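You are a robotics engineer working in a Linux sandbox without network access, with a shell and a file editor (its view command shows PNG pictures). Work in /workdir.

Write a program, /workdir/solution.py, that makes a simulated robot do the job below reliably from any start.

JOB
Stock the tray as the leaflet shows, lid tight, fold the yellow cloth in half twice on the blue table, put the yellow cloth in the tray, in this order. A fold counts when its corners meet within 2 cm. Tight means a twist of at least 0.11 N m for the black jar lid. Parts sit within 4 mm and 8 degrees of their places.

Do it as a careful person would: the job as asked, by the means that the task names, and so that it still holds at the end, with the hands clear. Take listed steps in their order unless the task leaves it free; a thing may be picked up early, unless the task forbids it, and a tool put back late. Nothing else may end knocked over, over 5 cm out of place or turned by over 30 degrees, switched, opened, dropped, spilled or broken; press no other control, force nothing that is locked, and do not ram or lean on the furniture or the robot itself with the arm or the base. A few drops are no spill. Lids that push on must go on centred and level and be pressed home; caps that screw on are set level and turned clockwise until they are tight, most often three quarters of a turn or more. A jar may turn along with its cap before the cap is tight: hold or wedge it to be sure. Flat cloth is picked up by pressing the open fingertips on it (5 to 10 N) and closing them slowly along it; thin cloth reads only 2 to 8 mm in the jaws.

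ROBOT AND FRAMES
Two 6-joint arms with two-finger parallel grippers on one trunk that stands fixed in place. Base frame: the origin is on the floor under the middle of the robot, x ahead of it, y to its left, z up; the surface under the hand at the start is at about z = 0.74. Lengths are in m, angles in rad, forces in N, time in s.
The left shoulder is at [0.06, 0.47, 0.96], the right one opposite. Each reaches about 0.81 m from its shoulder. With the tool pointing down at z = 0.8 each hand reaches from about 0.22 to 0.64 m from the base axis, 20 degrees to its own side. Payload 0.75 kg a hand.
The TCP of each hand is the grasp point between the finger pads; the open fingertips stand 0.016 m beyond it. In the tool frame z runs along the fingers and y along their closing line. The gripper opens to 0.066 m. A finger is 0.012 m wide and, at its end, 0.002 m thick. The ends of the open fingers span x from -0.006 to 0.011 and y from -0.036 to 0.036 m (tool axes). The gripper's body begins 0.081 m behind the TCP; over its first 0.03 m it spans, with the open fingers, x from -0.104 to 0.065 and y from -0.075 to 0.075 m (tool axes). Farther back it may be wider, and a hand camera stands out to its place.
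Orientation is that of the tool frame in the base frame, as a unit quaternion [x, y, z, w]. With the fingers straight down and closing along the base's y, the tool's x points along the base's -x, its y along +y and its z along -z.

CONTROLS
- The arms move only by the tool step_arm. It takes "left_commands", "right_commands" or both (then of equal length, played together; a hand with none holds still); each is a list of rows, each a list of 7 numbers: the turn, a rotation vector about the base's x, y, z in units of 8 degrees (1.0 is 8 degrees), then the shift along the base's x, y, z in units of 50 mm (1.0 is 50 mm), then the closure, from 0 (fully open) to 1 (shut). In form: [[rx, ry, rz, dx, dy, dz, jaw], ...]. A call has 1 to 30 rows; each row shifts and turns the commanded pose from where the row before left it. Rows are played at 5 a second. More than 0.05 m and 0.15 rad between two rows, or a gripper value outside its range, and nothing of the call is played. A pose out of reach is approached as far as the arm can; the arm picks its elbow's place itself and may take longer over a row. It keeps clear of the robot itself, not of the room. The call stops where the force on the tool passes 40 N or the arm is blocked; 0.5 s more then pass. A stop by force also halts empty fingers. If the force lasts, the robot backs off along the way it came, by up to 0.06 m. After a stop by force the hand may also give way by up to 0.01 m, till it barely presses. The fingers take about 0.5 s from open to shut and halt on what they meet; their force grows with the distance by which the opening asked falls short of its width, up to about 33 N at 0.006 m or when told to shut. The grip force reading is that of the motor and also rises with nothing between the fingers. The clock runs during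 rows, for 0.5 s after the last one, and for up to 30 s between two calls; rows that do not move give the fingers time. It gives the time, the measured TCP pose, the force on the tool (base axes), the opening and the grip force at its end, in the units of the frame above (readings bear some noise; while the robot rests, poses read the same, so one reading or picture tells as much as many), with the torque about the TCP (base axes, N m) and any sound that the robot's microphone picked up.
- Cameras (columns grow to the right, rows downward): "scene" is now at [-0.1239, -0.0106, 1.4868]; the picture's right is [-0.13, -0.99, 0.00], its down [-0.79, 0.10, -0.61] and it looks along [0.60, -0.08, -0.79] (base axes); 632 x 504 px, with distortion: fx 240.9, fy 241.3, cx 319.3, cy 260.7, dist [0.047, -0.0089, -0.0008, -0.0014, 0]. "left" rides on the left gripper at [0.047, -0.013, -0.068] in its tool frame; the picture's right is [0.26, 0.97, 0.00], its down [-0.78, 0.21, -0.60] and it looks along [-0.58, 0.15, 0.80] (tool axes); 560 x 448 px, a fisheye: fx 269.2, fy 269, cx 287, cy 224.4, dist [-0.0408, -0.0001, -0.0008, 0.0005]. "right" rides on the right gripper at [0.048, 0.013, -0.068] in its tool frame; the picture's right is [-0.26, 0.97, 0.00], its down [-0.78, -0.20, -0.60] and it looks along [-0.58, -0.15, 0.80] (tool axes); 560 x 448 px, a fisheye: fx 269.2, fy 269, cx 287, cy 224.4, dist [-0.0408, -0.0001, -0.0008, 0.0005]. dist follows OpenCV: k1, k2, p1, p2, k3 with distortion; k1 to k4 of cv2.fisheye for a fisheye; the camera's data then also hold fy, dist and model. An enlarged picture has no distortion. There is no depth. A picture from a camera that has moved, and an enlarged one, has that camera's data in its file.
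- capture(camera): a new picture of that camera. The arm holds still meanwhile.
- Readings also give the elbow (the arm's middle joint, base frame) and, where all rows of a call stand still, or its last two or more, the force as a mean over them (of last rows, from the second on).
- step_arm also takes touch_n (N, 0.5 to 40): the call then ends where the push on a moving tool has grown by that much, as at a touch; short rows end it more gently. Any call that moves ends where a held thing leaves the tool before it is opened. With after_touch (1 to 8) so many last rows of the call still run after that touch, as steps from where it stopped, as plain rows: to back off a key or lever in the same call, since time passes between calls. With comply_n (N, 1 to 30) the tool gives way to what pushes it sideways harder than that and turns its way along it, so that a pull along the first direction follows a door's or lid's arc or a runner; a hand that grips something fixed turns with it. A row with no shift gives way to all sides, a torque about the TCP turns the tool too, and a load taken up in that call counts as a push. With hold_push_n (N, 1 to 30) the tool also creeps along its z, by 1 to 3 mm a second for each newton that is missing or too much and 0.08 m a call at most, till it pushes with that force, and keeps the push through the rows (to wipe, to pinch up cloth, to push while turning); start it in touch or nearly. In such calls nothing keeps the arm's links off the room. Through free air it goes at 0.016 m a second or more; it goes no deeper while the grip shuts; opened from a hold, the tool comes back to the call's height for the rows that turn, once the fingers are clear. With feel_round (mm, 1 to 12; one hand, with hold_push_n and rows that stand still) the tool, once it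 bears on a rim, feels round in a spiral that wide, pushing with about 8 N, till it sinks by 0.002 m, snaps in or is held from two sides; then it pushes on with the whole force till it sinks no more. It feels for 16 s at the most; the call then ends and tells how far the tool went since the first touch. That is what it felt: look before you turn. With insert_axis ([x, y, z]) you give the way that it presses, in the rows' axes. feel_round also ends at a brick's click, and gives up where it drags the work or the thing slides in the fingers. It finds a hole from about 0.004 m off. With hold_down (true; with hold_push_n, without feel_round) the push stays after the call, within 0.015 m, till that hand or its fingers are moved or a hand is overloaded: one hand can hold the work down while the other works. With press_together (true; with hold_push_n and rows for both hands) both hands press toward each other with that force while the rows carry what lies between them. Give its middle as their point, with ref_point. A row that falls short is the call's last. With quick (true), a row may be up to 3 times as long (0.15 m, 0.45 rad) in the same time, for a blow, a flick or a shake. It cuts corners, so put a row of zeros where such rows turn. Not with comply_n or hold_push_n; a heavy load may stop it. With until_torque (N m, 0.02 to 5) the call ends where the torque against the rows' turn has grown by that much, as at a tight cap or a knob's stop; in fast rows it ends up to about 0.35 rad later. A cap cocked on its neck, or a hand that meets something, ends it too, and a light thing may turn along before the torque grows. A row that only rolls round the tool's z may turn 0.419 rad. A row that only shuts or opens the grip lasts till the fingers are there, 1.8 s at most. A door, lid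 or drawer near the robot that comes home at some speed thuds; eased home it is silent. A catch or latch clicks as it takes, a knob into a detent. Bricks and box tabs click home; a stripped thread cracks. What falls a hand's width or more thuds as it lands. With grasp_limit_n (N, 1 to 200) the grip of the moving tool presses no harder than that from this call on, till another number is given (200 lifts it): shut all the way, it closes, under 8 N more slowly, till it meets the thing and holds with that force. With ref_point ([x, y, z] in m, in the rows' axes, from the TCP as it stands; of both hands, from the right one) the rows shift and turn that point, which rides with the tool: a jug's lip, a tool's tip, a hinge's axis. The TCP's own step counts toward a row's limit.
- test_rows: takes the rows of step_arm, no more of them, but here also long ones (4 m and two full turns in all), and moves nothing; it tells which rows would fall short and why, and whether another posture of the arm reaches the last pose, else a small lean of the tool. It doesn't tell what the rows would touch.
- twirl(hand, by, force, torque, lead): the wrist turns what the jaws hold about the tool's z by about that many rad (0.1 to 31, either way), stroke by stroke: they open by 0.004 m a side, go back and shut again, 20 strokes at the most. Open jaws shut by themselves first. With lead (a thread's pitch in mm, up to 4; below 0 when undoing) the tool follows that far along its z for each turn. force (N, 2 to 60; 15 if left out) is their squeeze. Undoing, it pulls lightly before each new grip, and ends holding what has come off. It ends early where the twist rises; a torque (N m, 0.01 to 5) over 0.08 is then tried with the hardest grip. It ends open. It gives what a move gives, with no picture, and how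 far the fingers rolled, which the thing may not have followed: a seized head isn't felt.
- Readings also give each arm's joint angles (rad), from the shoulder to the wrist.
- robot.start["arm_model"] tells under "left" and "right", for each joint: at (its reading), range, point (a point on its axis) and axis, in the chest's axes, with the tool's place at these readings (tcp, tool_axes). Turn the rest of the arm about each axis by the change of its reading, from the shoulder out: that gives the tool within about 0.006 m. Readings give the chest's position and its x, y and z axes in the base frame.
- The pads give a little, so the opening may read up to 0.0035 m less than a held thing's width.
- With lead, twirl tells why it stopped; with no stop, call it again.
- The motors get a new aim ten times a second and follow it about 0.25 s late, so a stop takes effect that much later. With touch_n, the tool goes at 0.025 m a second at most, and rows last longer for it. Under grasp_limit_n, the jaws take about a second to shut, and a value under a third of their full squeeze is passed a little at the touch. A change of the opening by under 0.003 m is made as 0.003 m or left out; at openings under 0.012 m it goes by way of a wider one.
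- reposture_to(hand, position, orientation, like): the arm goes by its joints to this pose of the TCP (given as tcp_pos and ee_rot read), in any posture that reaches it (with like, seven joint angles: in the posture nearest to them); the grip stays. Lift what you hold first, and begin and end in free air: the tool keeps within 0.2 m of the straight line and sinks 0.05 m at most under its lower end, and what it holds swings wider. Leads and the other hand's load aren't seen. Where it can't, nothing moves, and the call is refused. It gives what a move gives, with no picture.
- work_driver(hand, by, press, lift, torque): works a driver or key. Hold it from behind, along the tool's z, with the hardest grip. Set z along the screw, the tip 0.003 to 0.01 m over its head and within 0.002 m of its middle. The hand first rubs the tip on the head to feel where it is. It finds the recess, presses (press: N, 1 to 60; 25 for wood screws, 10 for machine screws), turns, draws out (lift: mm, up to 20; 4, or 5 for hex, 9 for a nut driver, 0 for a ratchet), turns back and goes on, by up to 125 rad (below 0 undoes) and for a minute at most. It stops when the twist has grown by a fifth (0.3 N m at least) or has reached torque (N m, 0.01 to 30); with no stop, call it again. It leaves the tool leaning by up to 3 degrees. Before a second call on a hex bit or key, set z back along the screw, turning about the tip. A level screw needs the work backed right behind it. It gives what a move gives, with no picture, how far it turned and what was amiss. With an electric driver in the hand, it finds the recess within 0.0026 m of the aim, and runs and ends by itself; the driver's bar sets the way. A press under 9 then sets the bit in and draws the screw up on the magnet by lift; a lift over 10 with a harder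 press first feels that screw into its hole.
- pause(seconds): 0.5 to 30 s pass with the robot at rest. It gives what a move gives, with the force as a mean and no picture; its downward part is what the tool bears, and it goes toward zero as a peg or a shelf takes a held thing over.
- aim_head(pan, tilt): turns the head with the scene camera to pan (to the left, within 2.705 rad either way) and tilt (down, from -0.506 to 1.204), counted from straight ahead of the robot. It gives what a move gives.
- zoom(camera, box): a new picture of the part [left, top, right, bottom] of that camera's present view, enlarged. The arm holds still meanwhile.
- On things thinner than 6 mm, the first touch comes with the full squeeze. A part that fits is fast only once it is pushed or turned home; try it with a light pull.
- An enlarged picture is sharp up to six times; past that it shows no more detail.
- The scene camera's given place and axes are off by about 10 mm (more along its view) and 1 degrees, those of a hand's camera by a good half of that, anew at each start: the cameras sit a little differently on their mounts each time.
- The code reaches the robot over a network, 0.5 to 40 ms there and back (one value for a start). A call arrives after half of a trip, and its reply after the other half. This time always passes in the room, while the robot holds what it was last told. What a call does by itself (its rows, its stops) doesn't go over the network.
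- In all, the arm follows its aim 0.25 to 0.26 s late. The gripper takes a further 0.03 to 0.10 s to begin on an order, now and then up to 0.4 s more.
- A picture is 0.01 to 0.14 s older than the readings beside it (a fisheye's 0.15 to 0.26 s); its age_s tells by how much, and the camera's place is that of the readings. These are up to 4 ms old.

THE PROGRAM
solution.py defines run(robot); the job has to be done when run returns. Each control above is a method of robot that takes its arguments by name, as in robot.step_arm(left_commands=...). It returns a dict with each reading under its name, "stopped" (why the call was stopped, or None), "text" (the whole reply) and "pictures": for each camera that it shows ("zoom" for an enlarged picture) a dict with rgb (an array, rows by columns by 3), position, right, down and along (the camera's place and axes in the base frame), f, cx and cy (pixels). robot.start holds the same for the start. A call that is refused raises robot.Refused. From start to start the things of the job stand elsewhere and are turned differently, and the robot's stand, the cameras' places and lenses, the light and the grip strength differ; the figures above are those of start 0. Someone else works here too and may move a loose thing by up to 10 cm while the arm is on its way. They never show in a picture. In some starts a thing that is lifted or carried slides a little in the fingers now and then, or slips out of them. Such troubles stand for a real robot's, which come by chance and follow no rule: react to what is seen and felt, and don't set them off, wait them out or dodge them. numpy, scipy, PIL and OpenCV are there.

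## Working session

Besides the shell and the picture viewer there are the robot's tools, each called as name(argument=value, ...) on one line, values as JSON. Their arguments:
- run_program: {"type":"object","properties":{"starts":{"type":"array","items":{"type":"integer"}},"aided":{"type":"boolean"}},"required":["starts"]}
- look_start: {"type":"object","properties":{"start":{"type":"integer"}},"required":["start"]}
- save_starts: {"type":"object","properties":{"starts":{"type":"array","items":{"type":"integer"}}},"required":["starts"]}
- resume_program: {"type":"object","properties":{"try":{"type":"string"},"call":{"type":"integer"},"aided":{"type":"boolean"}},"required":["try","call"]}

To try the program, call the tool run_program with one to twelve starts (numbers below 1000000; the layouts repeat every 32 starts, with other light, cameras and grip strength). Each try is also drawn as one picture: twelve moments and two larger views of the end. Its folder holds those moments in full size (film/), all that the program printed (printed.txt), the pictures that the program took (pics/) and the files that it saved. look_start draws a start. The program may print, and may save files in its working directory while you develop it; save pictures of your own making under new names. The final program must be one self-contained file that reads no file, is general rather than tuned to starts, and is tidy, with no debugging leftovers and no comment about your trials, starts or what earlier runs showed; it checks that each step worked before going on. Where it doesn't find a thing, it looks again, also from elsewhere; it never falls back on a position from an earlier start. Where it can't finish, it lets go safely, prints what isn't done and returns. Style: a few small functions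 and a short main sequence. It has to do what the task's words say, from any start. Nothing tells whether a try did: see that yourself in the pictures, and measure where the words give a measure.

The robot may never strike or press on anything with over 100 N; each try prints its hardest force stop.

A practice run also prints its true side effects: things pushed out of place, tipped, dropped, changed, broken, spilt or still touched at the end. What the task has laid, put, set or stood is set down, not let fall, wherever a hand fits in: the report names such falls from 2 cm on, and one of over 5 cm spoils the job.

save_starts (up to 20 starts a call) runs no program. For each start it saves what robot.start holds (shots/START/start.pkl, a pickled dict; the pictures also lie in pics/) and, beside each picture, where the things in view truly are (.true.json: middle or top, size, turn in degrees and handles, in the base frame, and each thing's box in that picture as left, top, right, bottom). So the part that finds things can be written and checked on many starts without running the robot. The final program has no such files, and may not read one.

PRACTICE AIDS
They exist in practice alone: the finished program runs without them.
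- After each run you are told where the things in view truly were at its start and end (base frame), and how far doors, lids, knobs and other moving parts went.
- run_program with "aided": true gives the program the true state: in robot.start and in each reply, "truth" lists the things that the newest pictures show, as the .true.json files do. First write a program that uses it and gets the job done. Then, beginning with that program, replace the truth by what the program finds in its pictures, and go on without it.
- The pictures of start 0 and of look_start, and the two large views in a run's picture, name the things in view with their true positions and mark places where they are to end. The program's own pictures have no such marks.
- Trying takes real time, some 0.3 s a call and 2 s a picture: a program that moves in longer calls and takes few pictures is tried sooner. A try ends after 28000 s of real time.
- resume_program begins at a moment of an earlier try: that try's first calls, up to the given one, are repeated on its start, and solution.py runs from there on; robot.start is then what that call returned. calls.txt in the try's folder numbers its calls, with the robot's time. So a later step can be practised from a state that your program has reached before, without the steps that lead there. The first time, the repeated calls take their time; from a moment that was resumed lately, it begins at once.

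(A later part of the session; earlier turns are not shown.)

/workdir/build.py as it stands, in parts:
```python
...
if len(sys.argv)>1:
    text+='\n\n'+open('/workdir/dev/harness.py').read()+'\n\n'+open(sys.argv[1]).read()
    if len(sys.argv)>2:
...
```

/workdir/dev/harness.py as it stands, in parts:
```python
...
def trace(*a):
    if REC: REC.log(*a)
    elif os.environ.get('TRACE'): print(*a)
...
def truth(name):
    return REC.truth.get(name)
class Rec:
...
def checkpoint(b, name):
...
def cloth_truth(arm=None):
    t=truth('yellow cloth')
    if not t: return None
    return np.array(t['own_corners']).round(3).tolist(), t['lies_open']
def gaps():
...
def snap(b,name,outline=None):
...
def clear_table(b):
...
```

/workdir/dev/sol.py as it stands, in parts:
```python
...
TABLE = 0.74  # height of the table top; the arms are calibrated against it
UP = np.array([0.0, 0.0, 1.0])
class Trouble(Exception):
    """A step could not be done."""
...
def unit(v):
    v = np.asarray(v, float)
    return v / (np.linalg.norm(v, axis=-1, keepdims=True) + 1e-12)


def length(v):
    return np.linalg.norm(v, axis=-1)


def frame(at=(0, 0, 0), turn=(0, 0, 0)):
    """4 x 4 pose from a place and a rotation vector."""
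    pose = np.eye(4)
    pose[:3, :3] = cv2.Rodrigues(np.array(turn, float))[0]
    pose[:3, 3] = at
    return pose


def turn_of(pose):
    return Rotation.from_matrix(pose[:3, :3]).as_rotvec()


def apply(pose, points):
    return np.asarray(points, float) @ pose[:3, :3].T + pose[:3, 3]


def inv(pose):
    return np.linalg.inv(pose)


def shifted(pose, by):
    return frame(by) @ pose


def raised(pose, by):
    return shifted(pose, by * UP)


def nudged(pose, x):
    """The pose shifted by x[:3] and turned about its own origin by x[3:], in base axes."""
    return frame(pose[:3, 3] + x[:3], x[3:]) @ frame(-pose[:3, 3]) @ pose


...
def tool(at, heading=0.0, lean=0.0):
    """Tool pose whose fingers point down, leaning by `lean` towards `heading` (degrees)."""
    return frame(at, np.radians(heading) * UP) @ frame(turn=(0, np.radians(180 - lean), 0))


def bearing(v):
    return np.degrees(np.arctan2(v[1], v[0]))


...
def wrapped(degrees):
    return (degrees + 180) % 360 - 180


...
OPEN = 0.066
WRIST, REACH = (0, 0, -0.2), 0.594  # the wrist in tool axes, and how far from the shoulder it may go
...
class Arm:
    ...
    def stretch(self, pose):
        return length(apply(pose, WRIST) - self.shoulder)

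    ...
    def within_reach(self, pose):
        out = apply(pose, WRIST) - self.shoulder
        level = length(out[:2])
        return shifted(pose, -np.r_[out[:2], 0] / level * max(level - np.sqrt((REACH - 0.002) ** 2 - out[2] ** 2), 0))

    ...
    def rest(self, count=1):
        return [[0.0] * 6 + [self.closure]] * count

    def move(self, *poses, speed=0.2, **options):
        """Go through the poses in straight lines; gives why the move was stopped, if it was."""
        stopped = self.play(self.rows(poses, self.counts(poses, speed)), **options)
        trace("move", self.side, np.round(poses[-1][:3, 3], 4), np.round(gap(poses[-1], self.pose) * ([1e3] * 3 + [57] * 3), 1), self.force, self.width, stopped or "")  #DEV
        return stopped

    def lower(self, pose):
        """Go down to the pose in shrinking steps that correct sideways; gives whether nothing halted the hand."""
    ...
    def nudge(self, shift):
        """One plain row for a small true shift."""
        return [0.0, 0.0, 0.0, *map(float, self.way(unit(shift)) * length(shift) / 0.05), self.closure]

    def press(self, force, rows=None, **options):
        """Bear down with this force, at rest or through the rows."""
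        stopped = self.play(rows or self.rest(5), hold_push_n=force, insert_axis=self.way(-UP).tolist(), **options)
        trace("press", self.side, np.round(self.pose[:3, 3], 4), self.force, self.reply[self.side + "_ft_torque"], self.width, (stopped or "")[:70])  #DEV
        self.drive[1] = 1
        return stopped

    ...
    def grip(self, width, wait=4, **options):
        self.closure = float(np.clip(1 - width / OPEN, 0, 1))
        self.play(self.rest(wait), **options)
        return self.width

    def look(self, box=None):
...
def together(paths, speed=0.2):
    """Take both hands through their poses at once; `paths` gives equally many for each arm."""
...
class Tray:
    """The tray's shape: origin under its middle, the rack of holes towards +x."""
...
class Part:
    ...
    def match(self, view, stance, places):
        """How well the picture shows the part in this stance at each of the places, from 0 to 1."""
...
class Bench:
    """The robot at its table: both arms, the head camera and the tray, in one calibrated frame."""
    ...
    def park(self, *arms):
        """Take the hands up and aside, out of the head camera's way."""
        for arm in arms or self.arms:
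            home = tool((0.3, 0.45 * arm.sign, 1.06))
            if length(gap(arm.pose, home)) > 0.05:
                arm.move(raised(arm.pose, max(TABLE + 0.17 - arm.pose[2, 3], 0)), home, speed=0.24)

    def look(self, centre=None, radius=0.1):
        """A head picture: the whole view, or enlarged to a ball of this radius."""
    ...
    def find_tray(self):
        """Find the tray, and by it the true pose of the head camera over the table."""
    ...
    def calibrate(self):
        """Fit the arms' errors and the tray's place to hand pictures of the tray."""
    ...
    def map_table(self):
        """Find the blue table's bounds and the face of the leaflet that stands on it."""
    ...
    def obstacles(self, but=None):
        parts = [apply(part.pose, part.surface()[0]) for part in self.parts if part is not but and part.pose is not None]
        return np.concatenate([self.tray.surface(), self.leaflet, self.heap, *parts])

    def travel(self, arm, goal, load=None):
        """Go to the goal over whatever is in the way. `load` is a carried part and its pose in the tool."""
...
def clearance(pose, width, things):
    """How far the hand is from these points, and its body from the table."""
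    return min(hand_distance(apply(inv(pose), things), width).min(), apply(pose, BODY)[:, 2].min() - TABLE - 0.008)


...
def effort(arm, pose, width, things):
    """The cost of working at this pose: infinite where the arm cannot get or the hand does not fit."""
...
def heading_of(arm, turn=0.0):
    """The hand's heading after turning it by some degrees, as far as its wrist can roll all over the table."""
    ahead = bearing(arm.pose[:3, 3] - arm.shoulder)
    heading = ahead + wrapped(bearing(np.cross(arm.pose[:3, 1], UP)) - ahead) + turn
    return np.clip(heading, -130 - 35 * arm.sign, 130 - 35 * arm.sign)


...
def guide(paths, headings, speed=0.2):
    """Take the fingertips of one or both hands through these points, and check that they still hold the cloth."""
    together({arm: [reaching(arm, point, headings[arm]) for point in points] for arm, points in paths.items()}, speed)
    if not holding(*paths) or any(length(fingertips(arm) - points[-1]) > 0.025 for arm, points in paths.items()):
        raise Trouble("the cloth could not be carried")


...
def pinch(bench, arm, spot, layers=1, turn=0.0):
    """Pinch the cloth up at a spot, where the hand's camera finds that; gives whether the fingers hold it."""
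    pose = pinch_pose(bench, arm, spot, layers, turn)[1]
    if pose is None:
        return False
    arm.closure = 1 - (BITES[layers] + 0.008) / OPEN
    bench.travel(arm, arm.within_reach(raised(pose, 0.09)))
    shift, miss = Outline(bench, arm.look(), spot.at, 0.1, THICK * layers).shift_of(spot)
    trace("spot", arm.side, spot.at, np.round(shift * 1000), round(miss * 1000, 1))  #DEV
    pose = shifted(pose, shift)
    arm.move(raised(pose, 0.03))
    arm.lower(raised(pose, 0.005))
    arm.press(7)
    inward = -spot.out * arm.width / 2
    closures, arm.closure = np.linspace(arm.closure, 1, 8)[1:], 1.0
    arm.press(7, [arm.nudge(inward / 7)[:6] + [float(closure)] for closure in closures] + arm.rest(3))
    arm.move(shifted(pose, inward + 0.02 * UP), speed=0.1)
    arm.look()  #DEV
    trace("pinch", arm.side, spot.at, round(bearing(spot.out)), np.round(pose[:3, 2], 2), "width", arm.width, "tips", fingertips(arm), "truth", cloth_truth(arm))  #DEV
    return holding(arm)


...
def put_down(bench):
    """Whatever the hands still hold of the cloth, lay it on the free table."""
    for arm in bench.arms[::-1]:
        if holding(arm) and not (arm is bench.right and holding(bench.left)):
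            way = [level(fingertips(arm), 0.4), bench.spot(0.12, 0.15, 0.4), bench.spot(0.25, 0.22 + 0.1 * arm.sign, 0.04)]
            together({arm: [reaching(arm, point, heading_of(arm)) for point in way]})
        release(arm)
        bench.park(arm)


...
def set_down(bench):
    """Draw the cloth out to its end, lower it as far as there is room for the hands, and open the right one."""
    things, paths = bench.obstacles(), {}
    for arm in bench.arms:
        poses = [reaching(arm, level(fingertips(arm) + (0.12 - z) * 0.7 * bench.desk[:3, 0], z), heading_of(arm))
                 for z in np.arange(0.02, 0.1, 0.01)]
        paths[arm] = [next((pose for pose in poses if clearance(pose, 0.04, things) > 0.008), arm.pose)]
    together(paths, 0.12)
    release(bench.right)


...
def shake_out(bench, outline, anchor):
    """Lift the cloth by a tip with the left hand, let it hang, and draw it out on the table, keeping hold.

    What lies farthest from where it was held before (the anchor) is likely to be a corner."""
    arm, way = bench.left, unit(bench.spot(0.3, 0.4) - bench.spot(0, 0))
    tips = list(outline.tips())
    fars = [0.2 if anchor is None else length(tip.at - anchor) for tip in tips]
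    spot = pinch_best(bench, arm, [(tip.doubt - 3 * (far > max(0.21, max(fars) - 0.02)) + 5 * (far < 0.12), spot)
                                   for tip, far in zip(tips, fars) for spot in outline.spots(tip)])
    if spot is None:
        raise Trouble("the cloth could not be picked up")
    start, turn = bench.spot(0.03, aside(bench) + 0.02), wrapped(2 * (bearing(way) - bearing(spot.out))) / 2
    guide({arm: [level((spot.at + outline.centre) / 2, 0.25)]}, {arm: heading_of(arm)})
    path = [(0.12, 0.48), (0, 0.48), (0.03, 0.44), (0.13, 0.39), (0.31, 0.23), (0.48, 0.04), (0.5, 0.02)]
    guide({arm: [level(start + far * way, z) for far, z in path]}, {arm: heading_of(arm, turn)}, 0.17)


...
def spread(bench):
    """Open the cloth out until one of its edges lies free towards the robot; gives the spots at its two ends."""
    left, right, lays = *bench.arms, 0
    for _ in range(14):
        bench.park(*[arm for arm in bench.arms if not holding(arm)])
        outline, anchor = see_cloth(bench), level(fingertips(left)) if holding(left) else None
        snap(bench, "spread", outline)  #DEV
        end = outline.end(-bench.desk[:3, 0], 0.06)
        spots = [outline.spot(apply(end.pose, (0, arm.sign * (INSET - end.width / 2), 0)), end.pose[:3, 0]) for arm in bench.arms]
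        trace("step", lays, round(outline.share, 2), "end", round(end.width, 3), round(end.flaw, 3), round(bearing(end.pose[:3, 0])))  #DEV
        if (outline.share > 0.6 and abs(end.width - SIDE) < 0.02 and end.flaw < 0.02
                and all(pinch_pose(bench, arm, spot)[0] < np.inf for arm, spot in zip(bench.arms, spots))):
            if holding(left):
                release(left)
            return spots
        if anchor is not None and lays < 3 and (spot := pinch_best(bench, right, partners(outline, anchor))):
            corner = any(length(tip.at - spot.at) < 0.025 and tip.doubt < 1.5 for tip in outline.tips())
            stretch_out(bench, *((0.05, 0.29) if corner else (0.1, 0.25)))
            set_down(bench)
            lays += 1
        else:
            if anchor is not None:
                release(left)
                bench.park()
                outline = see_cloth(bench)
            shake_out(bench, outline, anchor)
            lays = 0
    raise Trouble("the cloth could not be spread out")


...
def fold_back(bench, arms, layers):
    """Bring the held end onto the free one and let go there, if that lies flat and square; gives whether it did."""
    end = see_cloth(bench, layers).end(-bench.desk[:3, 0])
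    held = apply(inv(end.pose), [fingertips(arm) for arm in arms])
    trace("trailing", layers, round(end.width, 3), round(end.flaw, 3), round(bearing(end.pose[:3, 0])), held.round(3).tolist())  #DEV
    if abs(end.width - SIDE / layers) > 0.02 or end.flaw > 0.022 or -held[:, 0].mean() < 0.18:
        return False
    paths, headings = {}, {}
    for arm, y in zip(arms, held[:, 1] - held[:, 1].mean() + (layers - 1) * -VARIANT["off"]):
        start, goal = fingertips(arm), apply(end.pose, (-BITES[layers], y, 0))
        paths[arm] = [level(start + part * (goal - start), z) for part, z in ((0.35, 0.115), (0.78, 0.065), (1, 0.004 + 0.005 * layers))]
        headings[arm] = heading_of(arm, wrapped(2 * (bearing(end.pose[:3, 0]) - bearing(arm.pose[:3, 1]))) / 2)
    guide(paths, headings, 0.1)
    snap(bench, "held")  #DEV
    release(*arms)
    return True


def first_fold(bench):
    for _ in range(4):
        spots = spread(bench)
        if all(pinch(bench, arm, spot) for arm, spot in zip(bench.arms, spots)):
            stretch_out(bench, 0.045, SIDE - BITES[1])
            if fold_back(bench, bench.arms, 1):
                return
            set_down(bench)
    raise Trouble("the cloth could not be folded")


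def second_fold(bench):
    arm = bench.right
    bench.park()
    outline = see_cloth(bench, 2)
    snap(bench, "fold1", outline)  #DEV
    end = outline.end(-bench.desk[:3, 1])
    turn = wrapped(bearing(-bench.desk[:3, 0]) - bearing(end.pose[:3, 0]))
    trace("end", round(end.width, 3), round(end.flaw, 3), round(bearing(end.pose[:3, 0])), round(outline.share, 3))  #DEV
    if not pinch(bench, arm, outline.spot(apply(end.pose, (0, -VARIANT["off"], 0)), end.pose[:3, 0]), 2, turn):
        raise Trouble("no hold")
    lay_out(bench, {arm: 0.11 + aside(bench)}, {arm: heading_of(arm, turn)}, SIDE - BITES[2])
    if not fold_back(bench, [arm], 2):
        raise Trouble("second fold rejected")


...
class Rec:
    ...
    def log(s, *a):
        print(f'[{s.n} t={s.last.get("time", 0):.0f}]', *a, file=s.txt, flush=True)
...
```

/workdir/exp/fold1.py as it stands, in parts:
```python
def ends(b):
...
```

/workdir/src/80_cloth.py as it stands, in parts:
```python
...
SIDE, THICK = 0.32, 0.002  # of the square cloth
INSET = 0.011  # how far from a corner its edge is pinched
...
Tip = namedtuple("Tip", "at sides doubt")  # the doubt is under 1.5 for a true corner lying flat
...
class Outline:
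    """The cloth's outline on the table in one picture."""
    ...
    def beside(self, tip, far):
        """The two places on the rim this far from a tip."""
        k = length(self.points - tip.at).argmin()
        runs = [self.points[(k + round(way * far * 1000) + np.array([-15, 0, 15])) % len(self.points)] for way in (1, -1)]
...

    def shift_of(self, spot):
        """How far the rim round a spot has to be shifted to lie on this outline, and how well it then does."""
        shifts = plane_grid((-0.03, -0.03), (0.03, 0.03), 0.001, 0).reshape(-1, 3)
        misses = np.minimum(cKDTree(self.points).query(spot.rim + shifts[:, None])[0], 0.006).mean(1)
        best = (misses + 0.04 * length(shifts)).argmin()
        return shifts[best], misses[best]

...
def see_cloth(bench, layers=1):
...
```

View /tmp/m.png

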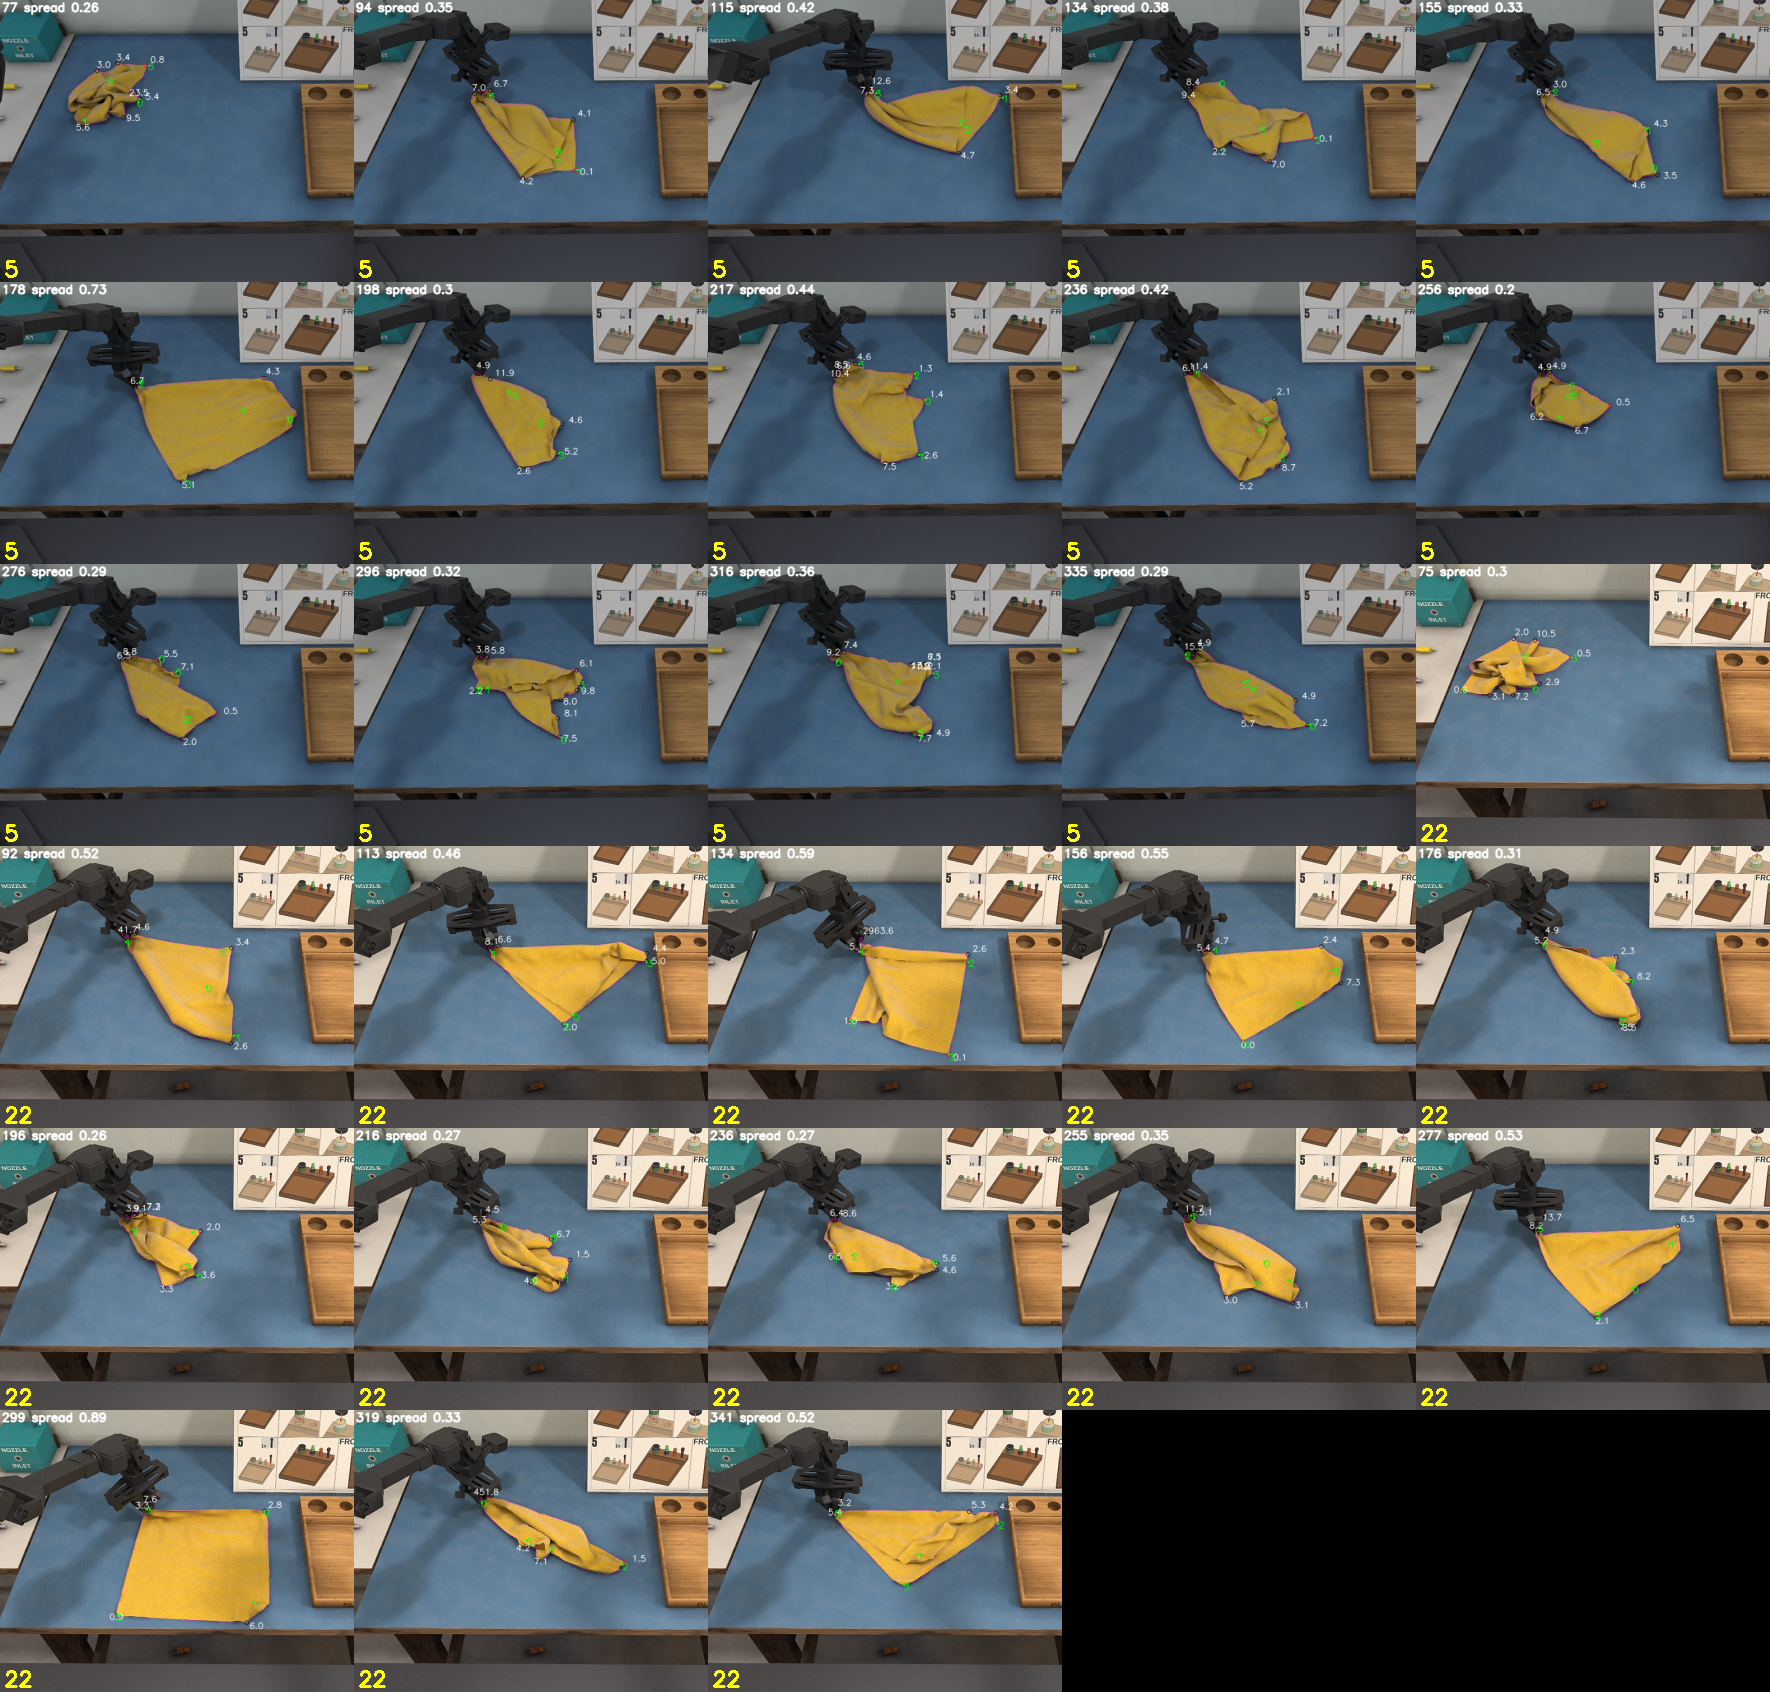

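```bash
cd /workdir && python3 - <<'E'
import re,glob,numpy as np
np.set_printoptions(suppress=True,linewidth=200)
num=lambda s:np.array([float(x) for x in re.findall(r'-?\d+\.?\d*(?:e-?\d+)?',s)])
for f in sorted(glob.glob('runs/020_start*/log.txt')):
    c=None; press=[]
    for l in open(f):
        m=re.match(r'\[(\d+) t=(\d+)\] snap (\w+) \((\[\[.*?\]\]), ([\d.]+)\)',l)
        if m: c=num(m.group(4)).reshape(4,3); op=float(m.group(5))
        m=re.match(r'\[(\d+) t=(\d+)\] spot (\w+) (\[.*?\]) (\[.*?\])',l)
        if m: at,sh=num(m.group(4)),num(m.group(5))/1000; press=[]
        m=re.match(r'\[(\d+) t=(\d+)\] press (\w+) (\[.*?\])',l)
        if m: press.append(num(m.group(4)))
        m=re.match(r'\[(\d+) t=(\d+)\] pinch (\w+) (\[.*?\]) (\S+) (\[.*?\]) width (\S+) tips (\[.*?\]) truth \((\[\[.*\]\])',l)
        if m:
            c2=num(m.group(9)).reshape(4,3)
            if c is not None and op>0.75 and abs(abs(float(m.group(5)))-180)<15:
                k=np.linalg.norm(c-at,axis=1).argmin(); r=lambda v:np.round(v*1000).astype(int)
                print(f.split('/')[1][9:].rjust(2),m.group(3)[0],k,'z',r(c[k,2]-0.741),'aim-corner',r(at+sh-c[k])[:2],'shift',r(sh)[:2],'tcp0-corner',r(press[0]-c[k])[:2],'tcp1',r(press[1]-c[k])[:2],'corner-tips after',r(c2[k]-num(m.group(8))),m.group(7))
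            c=c2
E
```

```text
 0 l 2 z 1 aim-corner [ -3 -12] shift [ 2 -1] tcp0-corner [ 12 -15] tcp1 [ 29 -19] corner-tips after [-1 12  3] 0.002
 0 r 3 z 0 aim-corner [-1  6] shift [1 4] tcp0-corner [12  8] tcp1 [25 13] corner-tips after [ 2 -2  2] 0.0016
 1 l 2 z 0 aim-corner [ -3 -15] shift [ 2 -2] tcp0-corner [ 11 -20] tcp1 [ 26 -23] corner-tips after [-1 10 14] 0.0032
 1 r 1 z 9 aim-corner [-3  6] shift [-5 24] tcp0-corner [10  9] tcp1 [24 11] corner-tips after [ 3  1 14] 0.0029
 2 l 3 z 8 aim-corner [-1 14] shift [2 0] tcp0-corner [12 11] tcp1 [24  3] corner-tips after [-12  -4   1] 0.0082
 2 l 0 z 5 aim-corner [ -5 -12] shift [-1 -4] tcp0-corner [  9 -17] tcp1 [ 25 -23] corner-tips after [-1  9  2] 0.002
 2 r 1 z 22 aim-corner [-21   9] shift [-2  4] tcp0-corner [-8  9] tcp1 [ 5 11] corner-tips after [ 4 -3 11] 0.009
 3 l 0 z 1 aim-corner [-12 -15] shift [ 0 -1] tcp0-corner [  2 -18] tcp1 [ 16 -18] corner-tips after [-6  7  7] 0.002
 3 r 3 z 1 aim-corner [ 5 10] shift [-1  3] tcp0-corner [17 11] tcp1 [29 13] corner-tips after [-6 -2  9] 0.0025
 6 l 2 z 0 aim-corner [ -2 -10] shift [ 0 -2] tcp0-corner [ 11 -14] tcp1 [ 25 -16] corner-tips after [-1  9  0] 0.0027
 6 r 1 z 15 aim-corner [-3  8] shift [0 6] tcp0-corner [ 9 12] tcp1 [21 15] corner-tips after [ 1 -4 15] 0.0018
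 8 l 2 z 1 aim-corner [ -7 -11] shift [ 2 -1] tcp0-corner [  8 -15] tcp1 [ 24 -18] corner-tips after [ 4 12  3] 0.0025
 8 r 3 z 0 aim-corner [-1  8] shift [0 4] tcp0-corner [14 12] tcp1 [29 17] corner-tips after [ 2 -6  0] 0.0077
 9 l 2 z 1 aim-corner [  1 -13] shift [2 0] tcp0-corner [ 15 -16] tcp1 [ 29 -17] corner-tips after [-3 13  7] 0.0027
 9 r 3 z 1 aim-corner [-1  2] shift [-1  4] tcp0-corner [13  6] tcp1 [26 10] corner-tips after [-5 -1  1] 0.0077
 9 l 3 z 0 aim-corner [ -7 -16] shift [ 1 -2] tcp0-corner [  5 -21] tcp1 [ 20 -25] corner-tips after [-2 15  1] 0.002
 9 r 0 z 11 aim-corner [2 6] shift [-1  3] tcp0-corner [16  9] tcp1 [29 11] corner-tips after [-4 -7  2] 0.0025
```

```bash
cd /workdir && cp src/85_handling.py dev/old85b.txt && cat > src/85_handling.py <<'E'
# ---------------------------------------------------------------- handling the cloth

TIPS = np.array([0.002, 0, 0.016])  # the fingertips in tool axes
BITES = {1: 0.02, 2: 0.027, 4: 0.04}  # by layers: how far onto the cloth the inner finger is set
SPRINGS = {1: 0.008, 2: 0.012, 4: 0.02}  # how far the pinched rim springs out again when let go


def fingertips(arm):
    return apply(arm.pose, TIPS)


def level(point, height=0.0):
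    return np.r_[point[:2], TABLE + height]


def holding(*arms):
    return all(arm.closure == 1 and arm.width > 0.0005 for arm in arms)


def heading_of(arm, turn=0.0):
    """The hand's heading after turning it by some degrees, as far as its wrist can roll all over the table."""
    ahead = bearing(arm.pose[:3, 3] - arm.shoulder)
    heading = ahead + wrapped(bearing(np.cross(arm.pose[:3, 1], UP)) - ahead) + turn
    return np.clip(heading, -130 - 35 * arm.sign, 130 - 35 * arm.sign)


def reaching(arm, grip):
    """Tool pose for this pose of the fingertips, tilted outward as far as the reach needs."""
    axis = unit(np.cross(grip[:3, 3] - arm.shoulder, UP))
    poses = [nudged(grip, np.r_[0, 0, 0, np.radians(tilt) * axis]) @ frame(-TIPS) for tilt in range(0, 75, 3)]
    return next((pose for pose in poses if arm.stretch(pose) < REACH - 0.018), poses[-1])


def carry(grips, way, speed=0.2):
    """Take the cloth through the poses of the way, in which `grips` gives each hand's fingertips."""
    together({arm: [reaching(arm, pose @ grip) for pose in way] for arm, grip in grips.items()}, speed)
    if not holding(*grips) or any(length(fingertips(arm) - (way[-1] @ grip)[:3, 3]) > 0.025 for arm, grip in grips.items()):
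        raise Trouble("the cloth could not be carried")


def draw_along(arm, points, turn=0.0, speed=0.2):
    carry({arm: tool((0, 0, 0), heading_of(arm, turn))}, [frame(point) for point in points], speed)


def pinching(arm, spot, layers, heading, lean, things):
    """Cost and tool pose of closing the fingers over the rim, the outer one on the table."""
    span, rise = BITES[layers] + 0.008, THICK * (layers - 1)
    centre = frame(level(spot.at + (0.008 - span / 2) * spot.out, rise / 2), rise / span * np.cross(UP, spot.out))
    pose = centre @ tool((0, 0, 0), heading, lean) @ frame(-TIPS)
    roll = abs(wrapped(heading - bearing(spot.at - arm.shoulder))) / 90
    return effort(arm, pose, span, things) + abs(lean) / 12 + roll ** 2, pose


def best_pinching(bench, arm, spot, layers=1):
    things, best = bench.obstacles(), (np.inf, None)
    for lean in (0, 10, 20, -10, -20, 28, 36):
        for heading in bearing(spot.out) + np.array([90, -90]) if abs(lean) / 12 < best[0] else ():
            best = min(best, pinching(arm, spot, layers, heading, lean, things), key=lambda b: b[0])
    return best


def pinch(bench, arm, spot, layers=1, pose=None):
    """Pinch the cloth up at a spot, where the hand's camera finds that; gives whether the fingers hold it."""
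    pose = best_pinching(bench, arm, spot, layers)[1] if pose is None else pose
    if pose is None:
        return False
    arm.closure = 1 - (BITES[layers] + 0.008) / OPEN
    bench.travel(arm, arm.within_reach(pose @ frame((0, 0, -0.09))))
    shift, miss = Outline(bench, arm.look(), spot.at, 0.1, THICK * layers).shift_of(spot)
    trace("spot", arm.side, spot.at, np.round(shift * 1000), round(miss * 1000, 1))  #DEV
    pose = shifted(pose, shift)
    arm.move(raised(pose, 0.03))
    arm.lower(raised(pose, 0.005))
    arm.press(7)
    inward = -spot.out * arm.width / 2
    closures, arm.closure = np.linspace(arm.closure, 1, 6)[1:], 1.0
    arm.press(7, [arm.nudge(inward / 5)[:6] + [float(closure)] for closure in closures] + arm.rest(3))
    arm.move(raised(arm.pose, 0.02), speed=0.1)
    arm.look()  #DEV
    trace("pinch", arm.side, spot.at, round(bearing(spot.out)), np.round(pose[:3, 2], 2), "width", arm.width, "tips", fingertips(arm), "truth", cloth_truth(arm))  #DEV
    return holding(arm)


def release(*arms):
    for arm in arms:
        arm.closure = 1 - 0.03 / OPEN
    together({arm: [arm.pose] * 4 + [arm.within_reach(arm.pose @ frame((0, 0, -up))) for up in (0.04, 0.1)] for arm in arms}, 0.12)


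def put_down(bench):
    """Whatever the hands still hold of the cloth, lay it on the free table."""
    for arm in bench.arms[::-1]:
        if holding(arm) and not (arm is bench.right and holding(bench.left)):
            way = [level(fingertips(arm), 0.4), bench.spot(0.12, 0.15, 0.4), bench.spot(0.25, 0.22 + 0.1 * arm.sign, 0.04)]
            together({arm: [reaching(arm, tool(point, heading_of(arm))) for point in way]})
        release(arm)
        bench.park(arm)


def aside(bench, y, least):
    """How far from the tray to work so as to be at this y between the arms, but at least so far."""
    return max(y - bench.spot(0, 0)[1], least)


def lay_out(bench, span, margin, drop, leans=(0, 0)):
    """Let the cloth hang from both hands by this drop, and draw its lower part over the near edge onto the table.

    The hands are `span` apart, the right one `margin` from the tray. Gives their grips, in the table's axes."""
    left, right = map(fingertips, bench.arms)
    yaw = bearing(bench.desk[:3, 0])
    turn = wrapped(yaw + 90 - bearing(left - right))
    grips = {arm: tool((0, arm.sign * span / 2, 0), heading_of(arm, turn) - yaw, lean) for arm, lean in zip(bench.arms, leans)}
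    start, y = level((left + right) / 2, 0.14), margin + span / 2
    lift = bench.spot(0.07, y, drop + 0.05) - start
    hang = [frame(start + part * lift, np.radians(yaw - turn + part * turn) * UP) for part in np.linspace(0, 1, 5)]
    way = [frame(bench.spot(x, y, z), np.radians(yaw) * UP) for x, z in (
        (-0.03, drop + 0.03), (-0.03, drop - 0.05), (0.1, drop - 0.09), (drop - 0.025, 0.11))]
    trace("apart", length(left - right), span, round(turn))  #DEV
    carry(grips, hang + way[:1])
    snap(bench, "lay")  #DEV
    carry(grips, way[1:], 0.12)
    snap(bench, "lay")  #DEV
    return grips


def set_down(bench):
    """Draw the cloth out to its end, lower it as far as there is room for the hands, and open the right one."""
    things, paths = bench.obstacles(), {}
    for arm in bench.arms:
        poses = [reaching(arm, tool(level(fingertips(arm) + (0.12 - z) * 0.7 * bench.desk[:3, 0], z), heading_of(arm)))
                 for z in np.arange(0.02, 0.1, 0.01)]
        paths[arm] = [next((pose for pose in poses if clearance(pose, 0.04, things) > 0.008), arm.pose)]
    together(paths, 0.12)
    release(bench.right)


# ---------------------------------------------------------------- spreading the cloth

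def cheapest(bench, arm, spots):
    """Cost and spot of the one among these that the hand gets at best."""
    return min(((best_pinching(bench, arm, spot)[0] / 4, spot) for spot in spots), key=lambda c: c[0])


def shake_out(bench, anchor):
    """Lift the cloth by a tip with the left hand, let it hang, and draw it out on the table, keeping hold.

    What lies farthest from where it was held before (the anchor) is likely to be a corner. Gives the tip's doubt."""
    arm, way, outline = bench.left, unit(bench.spot(0.3, 0.4) - bench.spot(0, 0)), see_cloth(bench)
    tips, choices = list(outline.tips()), []
    fars = [0.2 if anchor is None else length(tip.at - anchor) for tip in tips]
    for tip, far in zip(tips, fars):
        cost, spot = cheapest(bench, arm, outline.spots(tip))
        doubt = min(tip.doubt, 1) if far > max(0.25, max(fars) - 0.02) else tip.doubt + 1
        choices.append((cost + doubt + 5 * (far < 0.12), doubt, spot))
    for _, doubt, spot in sorted(choices, key=lambda c: c[0])[:4]:
        if pinch(bench, arm, spot):
            start = bench.spot(0.03, aside(bench, -0.135, 0.02))
            draw_along(arm, [level((spot.at + outline.centre) / 2, 0.25)])
            path = [(0.12, 0.48), (0, 0.48), (0.03, 0.44), (0.13, 0.39), (0.29, 0.23), (0.445, 0.04), (0.465, 0.02)]
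            turn = wrapped(2 * (bearing(way) - bearing(spot.out))) / 2
            draw_along(arm, [level(start + far * way, z) for far, z in path], turn, 0.17)
            return doubt
    raise Trouble("the cloth could not be picked up")


def best_chord(bench, outline, anchor):
    """The two spots by which the cloth is likeliest to hang open; the left one is None to keep the anchor.

    Gives them with the doubts that they are corners, or None if there is no such pair within reach."""
    tips, weight, best = list(outline.tips()), np.clip(3 * (1 - outline.share), 0.3, 1.5), (11, None)
    lefts = [(cheapest(bench, bench.left, outline.spots(tip)), tip) for tip in tips]
    lefts = [((cost + 1.5, spot), tip) for (cost, spot), tip in lefts] + [((0, None), anchor)] * (anchor is not None)
    for tip in tips:
        cost, spot = cheapest(bench, bench.right, outline.spots(tip))
        for (other_cost, other_spot), other in lefts:
            chord = other.at - tip.at
            far, doubts = length(chord), min(tip.doubt, 3) + min(other.doubt, 3)
            if far > 0.35 and other is anchor and outline.share < 0.7:  # opposite corners would fold it in two
                side_cost, side_spot = cheapest(bench, bench.right, outline.beside(tip, 0.09))
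                best = min(best, (side_cost + doubts + 2, (None, side_spot, other.doubt, 3)), key=lambda b: b[0])
            if 0.18 < far < 0.35 and chord @ bench.desk[:3, 1] > -0.05:
                total = cost + other_cost + weight * doubts + abs(far - 0.305) / 0.04 + outline.bulge(tip.at, other.at) / 0.01
                best = min(best, (total, (other_spot, spot, other.doubt, tip.doubt)), key=lambda b: b[0])
    trace("chord", round(best[0], 1), best[1] and [None if s is None else s.at for s in best[1][:2]], best[1] and best[1][2:])  #DEV
    return best[1]


def free_edge(bench, outline):
    """The spots at the two ends of the cloth's near edge, if that lies flat, whole and within reach."""
    end = outline.end(-bench.desk[:3, 0], 0.06)
    spots = [outline.spot(apply(end.pose, (0, arm.sign * (INSET - end.width / 2), 0)), end.pose[:3, 0]) for arm in bench.arms]
    trace("step", round(outline.share, 2), "end", round(end.width, 3), round(end.flaw, 3), round(bearing(end.pose[:3, 0])))  #DEV
    whole = outline.share > 0.6 and abs(end.width - SIDE) < 0.02 and end.flaw < 0.02
    return spots if whole and all(best_pinching(bench, *pair)[0] < np.inf for pair in zip(bench.arms, spots)) else None


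def spread(bench):
    """Open the cloth out until one of its edges lies free towards the robot; gives the spots at its two ends."""
    left, right, doubt, lays = *bench.arms, 3, 0
    for _ in range(16):
        bench.park(*[arm for arm in bench.arms if not holding(arm)])
        outline, anchor = see_cloth(bench), Tip(level(fingertips(left)), None, doubt) if holding(left) else None
        snap(bench, "spread", outline)  #DEV
        spots = free_edge(bench, outline)
        chord = best_chord(bench, outline, anchor) if not spots and lays < 4 else None
        if anchor and (not chord or chord[0] is not None):
            release(left)
        if spots:
            return spots
        if not chord:
            bench.park()
            doubt, lays = shake_out(bench, anchor and anchor.at), 0
            continue
        lays, doubt = lays + 1, chord[2] + 0.5
        if (chord[0] is None or pinch(bench, left, chord[0])) and pinch(bench, right, chord[1]):
            span = min(length(fingertips(left) - fingertips(right)), 0.34)
            margin, drop = (0.05, 0.29) if chord[3] < 2 or outline.share > 0.7 else (0.1, 0.26)
            lay_out(bench, span, aside(bench, -0.11, margin), drop)
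            set_down(bench)
    raise Trouble("the cloth could not be spread out")


# ---------------------------------------------------------------- folding the cloth

def fold_back(bench, grips, layers):
    """Bring the held end onto the free one and let go there, if that lies flat and square; gives whether it did."""
    end = see_cloth(bench, layers).end(-bench.desk[:3, 0])
    held = (fingertips(bench.left) + fingertips(bench.right)) / 2
    behind = -apply(inv(end.pose), held)[0]
    trace("trailing", layers, round(end.width, 3), round(end.flaw, 3), round(bearing(end.pose[:3, 0])), round(behind, 3))  #DEV
    if abs(end.width - SIDE / layers) > 0.02 or end.flaw > 0.022 or behind < 0.18:
        return False
    goal = end.pose @ frame((-SPRINGS[layers], 0, 0), np.pi * UP)
    way = [frame(level(held + part * (goal[:3, 3] - held), z), turn_of(goal))
           for part, z in ((0.35, 0.115), (0.78, 0.065), (1, 0.004 + 0.004 * layers))]
    carry(grips, way, 0.1)
    snap(bench, "held")  #DEV
    release(*grips)
    return True


def first_fold(bench):
    for _ in range(4):
        spots = spread(bench)
        if all(pinch(bench, arm, spot) for arm, spot in zip(bench.arms, spots)):
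            span = min(length(fingertips(bench.left) - fingertips(bench.right)) + 0.004, SIDE - 2 * INSET)
            grips = lay_out(bench, span, aside(bench, -0.05, 0.045), SIDE - BITES[1])
            if fold_back(bench, grips, 1):
                return
            set_down(bench)
    raise Trouble("the cloth could not be folded")


def second_fold(bench):
    bench.park()
    outline = see_cloth(bench, 2)
    snap(bench, "fold1", outline)  #DEV
    end, things = outline.end(-bench.desk[:3, 1]), bench.obstacles()
    trace("end", round(end.width, 3), round(end.flaw, 3), round(bearing(end.pose[:3, 0])), round(outline.share, 3))  #DEV
    out, span = end.pose[:3, 0], end.width - 2 * VARIANT["inset"]
    spots = [outline.spot(apply(end.pose, (0, -arm.sign * span / 2, 0)), out) for arm in bench.arms]
    # side by side, the near hand has to lean away from the far one
    ways = {leans: [pinching(arm, spot, 2, bearing(out) + 90, lean, things) for arm, spot, lean in zip(bench.arms, spots, leans)]
            for leans in ((lean + 29, lean) for lean in range(-11, 11, 4))}
    leans = min(ways, key=lambda leans: sum(cost for cost, _ in ways[leans]))
    trace("leans", leans, [[round(c, 1) for c, _ in w] for w in ways.values()])  #DEV
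    for arm, spot, (cost, pose) in list(zip(bench.arms, spots, ways[leans]))[::-1]:
        if cost == np.inf or not pinch(bench, arm, spot, 2, pose):
            raise Trouble("no hold")
    grips = lay_out(bench, span, aside(bench, -0.11, 0.05), SIDE - BITES[2], leans)
    if not fold_back(bench, grips, 2):
        raise Trouble("second fold rejected")


def stow(bench):
    arm = bench.right
    bench.park()
    outline = see_cloth(bench, 4)
    snap(bench, "fold2", outline)  #DEV
    end = outline.end(-bench.desk[:3, 1])
    trace("end", round(end.width, 3), round(end.flaw, 3), round(bearing(end.pose[:3, 0])), round(outline.share, 3))  #DEV
    if not pinch(bench, arm, outline.spot(apply(end.pose, (0, 0.006, 0)), end.pose[:3, 0]), 4):
        raise Trouble("no hold")
    well, height = bench.tray.pose @ frame((*Tray.WELL, 0)), VARIANT["height"]
    start = apply(inv(well), fingertips(arm))
    way = [(start[0], start[1] - 0.005, height), (start[0] / 4, 0.05, height), (0, 0, height), (0, -0.045, 0.022)]
    draw_along(arm, apply(well, way[:2]), 0, 0.08)
    snap(bench, "hang")  #DEV
    draw_along(arm, apply(well, way[2:]), wrapped(bearing(-well[:3, 1]) - bearing(end.pose[:3, 0])), 0.08)
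    release(arm)
E
python3 - <<'E'
import re
p='/workdir/src/80_cloth.py'; s=open(p).read()
s=s.replace('''    def shift_of(self, spot):''','''    def bulge(self, start, end):
        """How far the rim keeps from the straight line between two of its places."""
        return cKDTree(self.points).query(np.linspace(start, end, 12)[2:-2])[0].max()

    def shift_of(self, spot):''')
open(p,'w').write(s)
E
cat > exp/cloth2.py <<'E'
VARIANT={}
def run(robot):
    robot=Rec(robot); b=Bench(robot)
    b.park(); b.find_tray(); b.calibrate(); b.map_table(); clear_table(b); b.park()
    checkpoint(b,'clear')
    k=int(round(robot.start['left_tcp_pos'][0]*1e4))
    BITES[2],SPRINGS[2]=[(0.024,0.011),(0.03,0.014)][k%2]; VARIANT['inset']=0.013; VARIANT['height']=[0.06,0.08][k//2%2]; BITES[4]=[0.036,0.046][k//4%2]
    trace('variant',VARIANT,BITES)
    try:
        first_fold(b); checkpoint(b,'fold1'); second_fold(b); checkpoint(b,'fold2'); stow(b); b.park(); snap(b,'end')
    except Trouble as e:
        print(e); trace('trouble',e); snap(b,'held')
E
python3 - <<'E'
p='/workdir/dev/harness.py'; s=open(p).read()
s=s.replace("""    t=truth('yellow cloth')
    trace('snap'""","""    t=truth('yellow cloth')
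    if name=='spread' and b.robot.last['time']>VARIANT.get('limit',380): raise Trouble('practice time is up')
    trace('snap'""")
open(p,'w').write(s)
E
python3 build.py exp/cloth2.py; cat dev/clothview.py
```

```text
import sys; sys.path.insert(0,'/workdir/dev')
from replay import *
def state(run,name=None):
    fs=sorted(glob.glob(f'{run}/*_{name or "*"}.state')); return restore(None,open(fs[0],'rb').read())
def top(view,centre,r,scale=1.5):
    g=plane_grid(np.subtract(centre[:2],r),np.add(centre[:2],r),0.001/scale,TABLE+0.002)
    img=np.uint8(np.clip(sample(view.rgb,view.project(g)),0,255))[::-1,::-1].copy()
    px=lambda p:(int((centre[1]+r-p[1])*1000*scale),int((centre[0]+r-p[0])*1000*scale))
    return img,px
def show(b,view,corners=None,r=0.17,scale=1.2,label='',centre=None):
    o=Outline(b,view); img,px=top(view,o.centre if centre is None else centre,r,scale)
    for t in o.tips():
        cv2.circle(img,px(t.at),5,(255,0,0) if t.doubt<2 else (0,0,0),1); cv2.putText(img,f'{t.angle:.0f}/{t.blunt*1000:.1f}',px(t.at+t.out*0.012),0,0.4,(255,255,255),1,cv2.LINE_AA)
    for k,c in enumerate(corners or []):
        cv2.circle(img,px(c),2,(0,255,0),-1); cv2.putText(img,f'{k}:{(c[2]-.74)*1000:.0f}',px(np.add(c,(-0.012,0.01,0))),0,0.4,(0,255,0),1,cv2.LINE_AA)
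    cv2.putText(img,f'{label} {o.area/0.09:.2f}',(3,12),0,0.45,(255,255,255),1,cv2.LINE_AA)
    return img
def cloth_at(log,n):
    c=None
    for e in log[:n+1]:
        for t in e[3].get('truth') or []:
            if t['name']=='yellow cloth': c=t['own_corners']
    return c
if __name__=='__main__':
    imgs=[]
    for s in (4,6,7,9,13,17,21):
        run=f'runs/013_start{s}'; b=state(run); log=load(run)
        z=[e for e in log if e[1]=='zoom']
        for e in (z[-5],z[-1]):
            imgs.append(show(b,View(withpics(run,e)['pictures']['zoom'],b.correction),cloth_at(log,e[0]),label=str(s)))
    save('/tmp/m.png',*imgs[::2],*imgs[1:8:2],imgs[11],cols=4)
```

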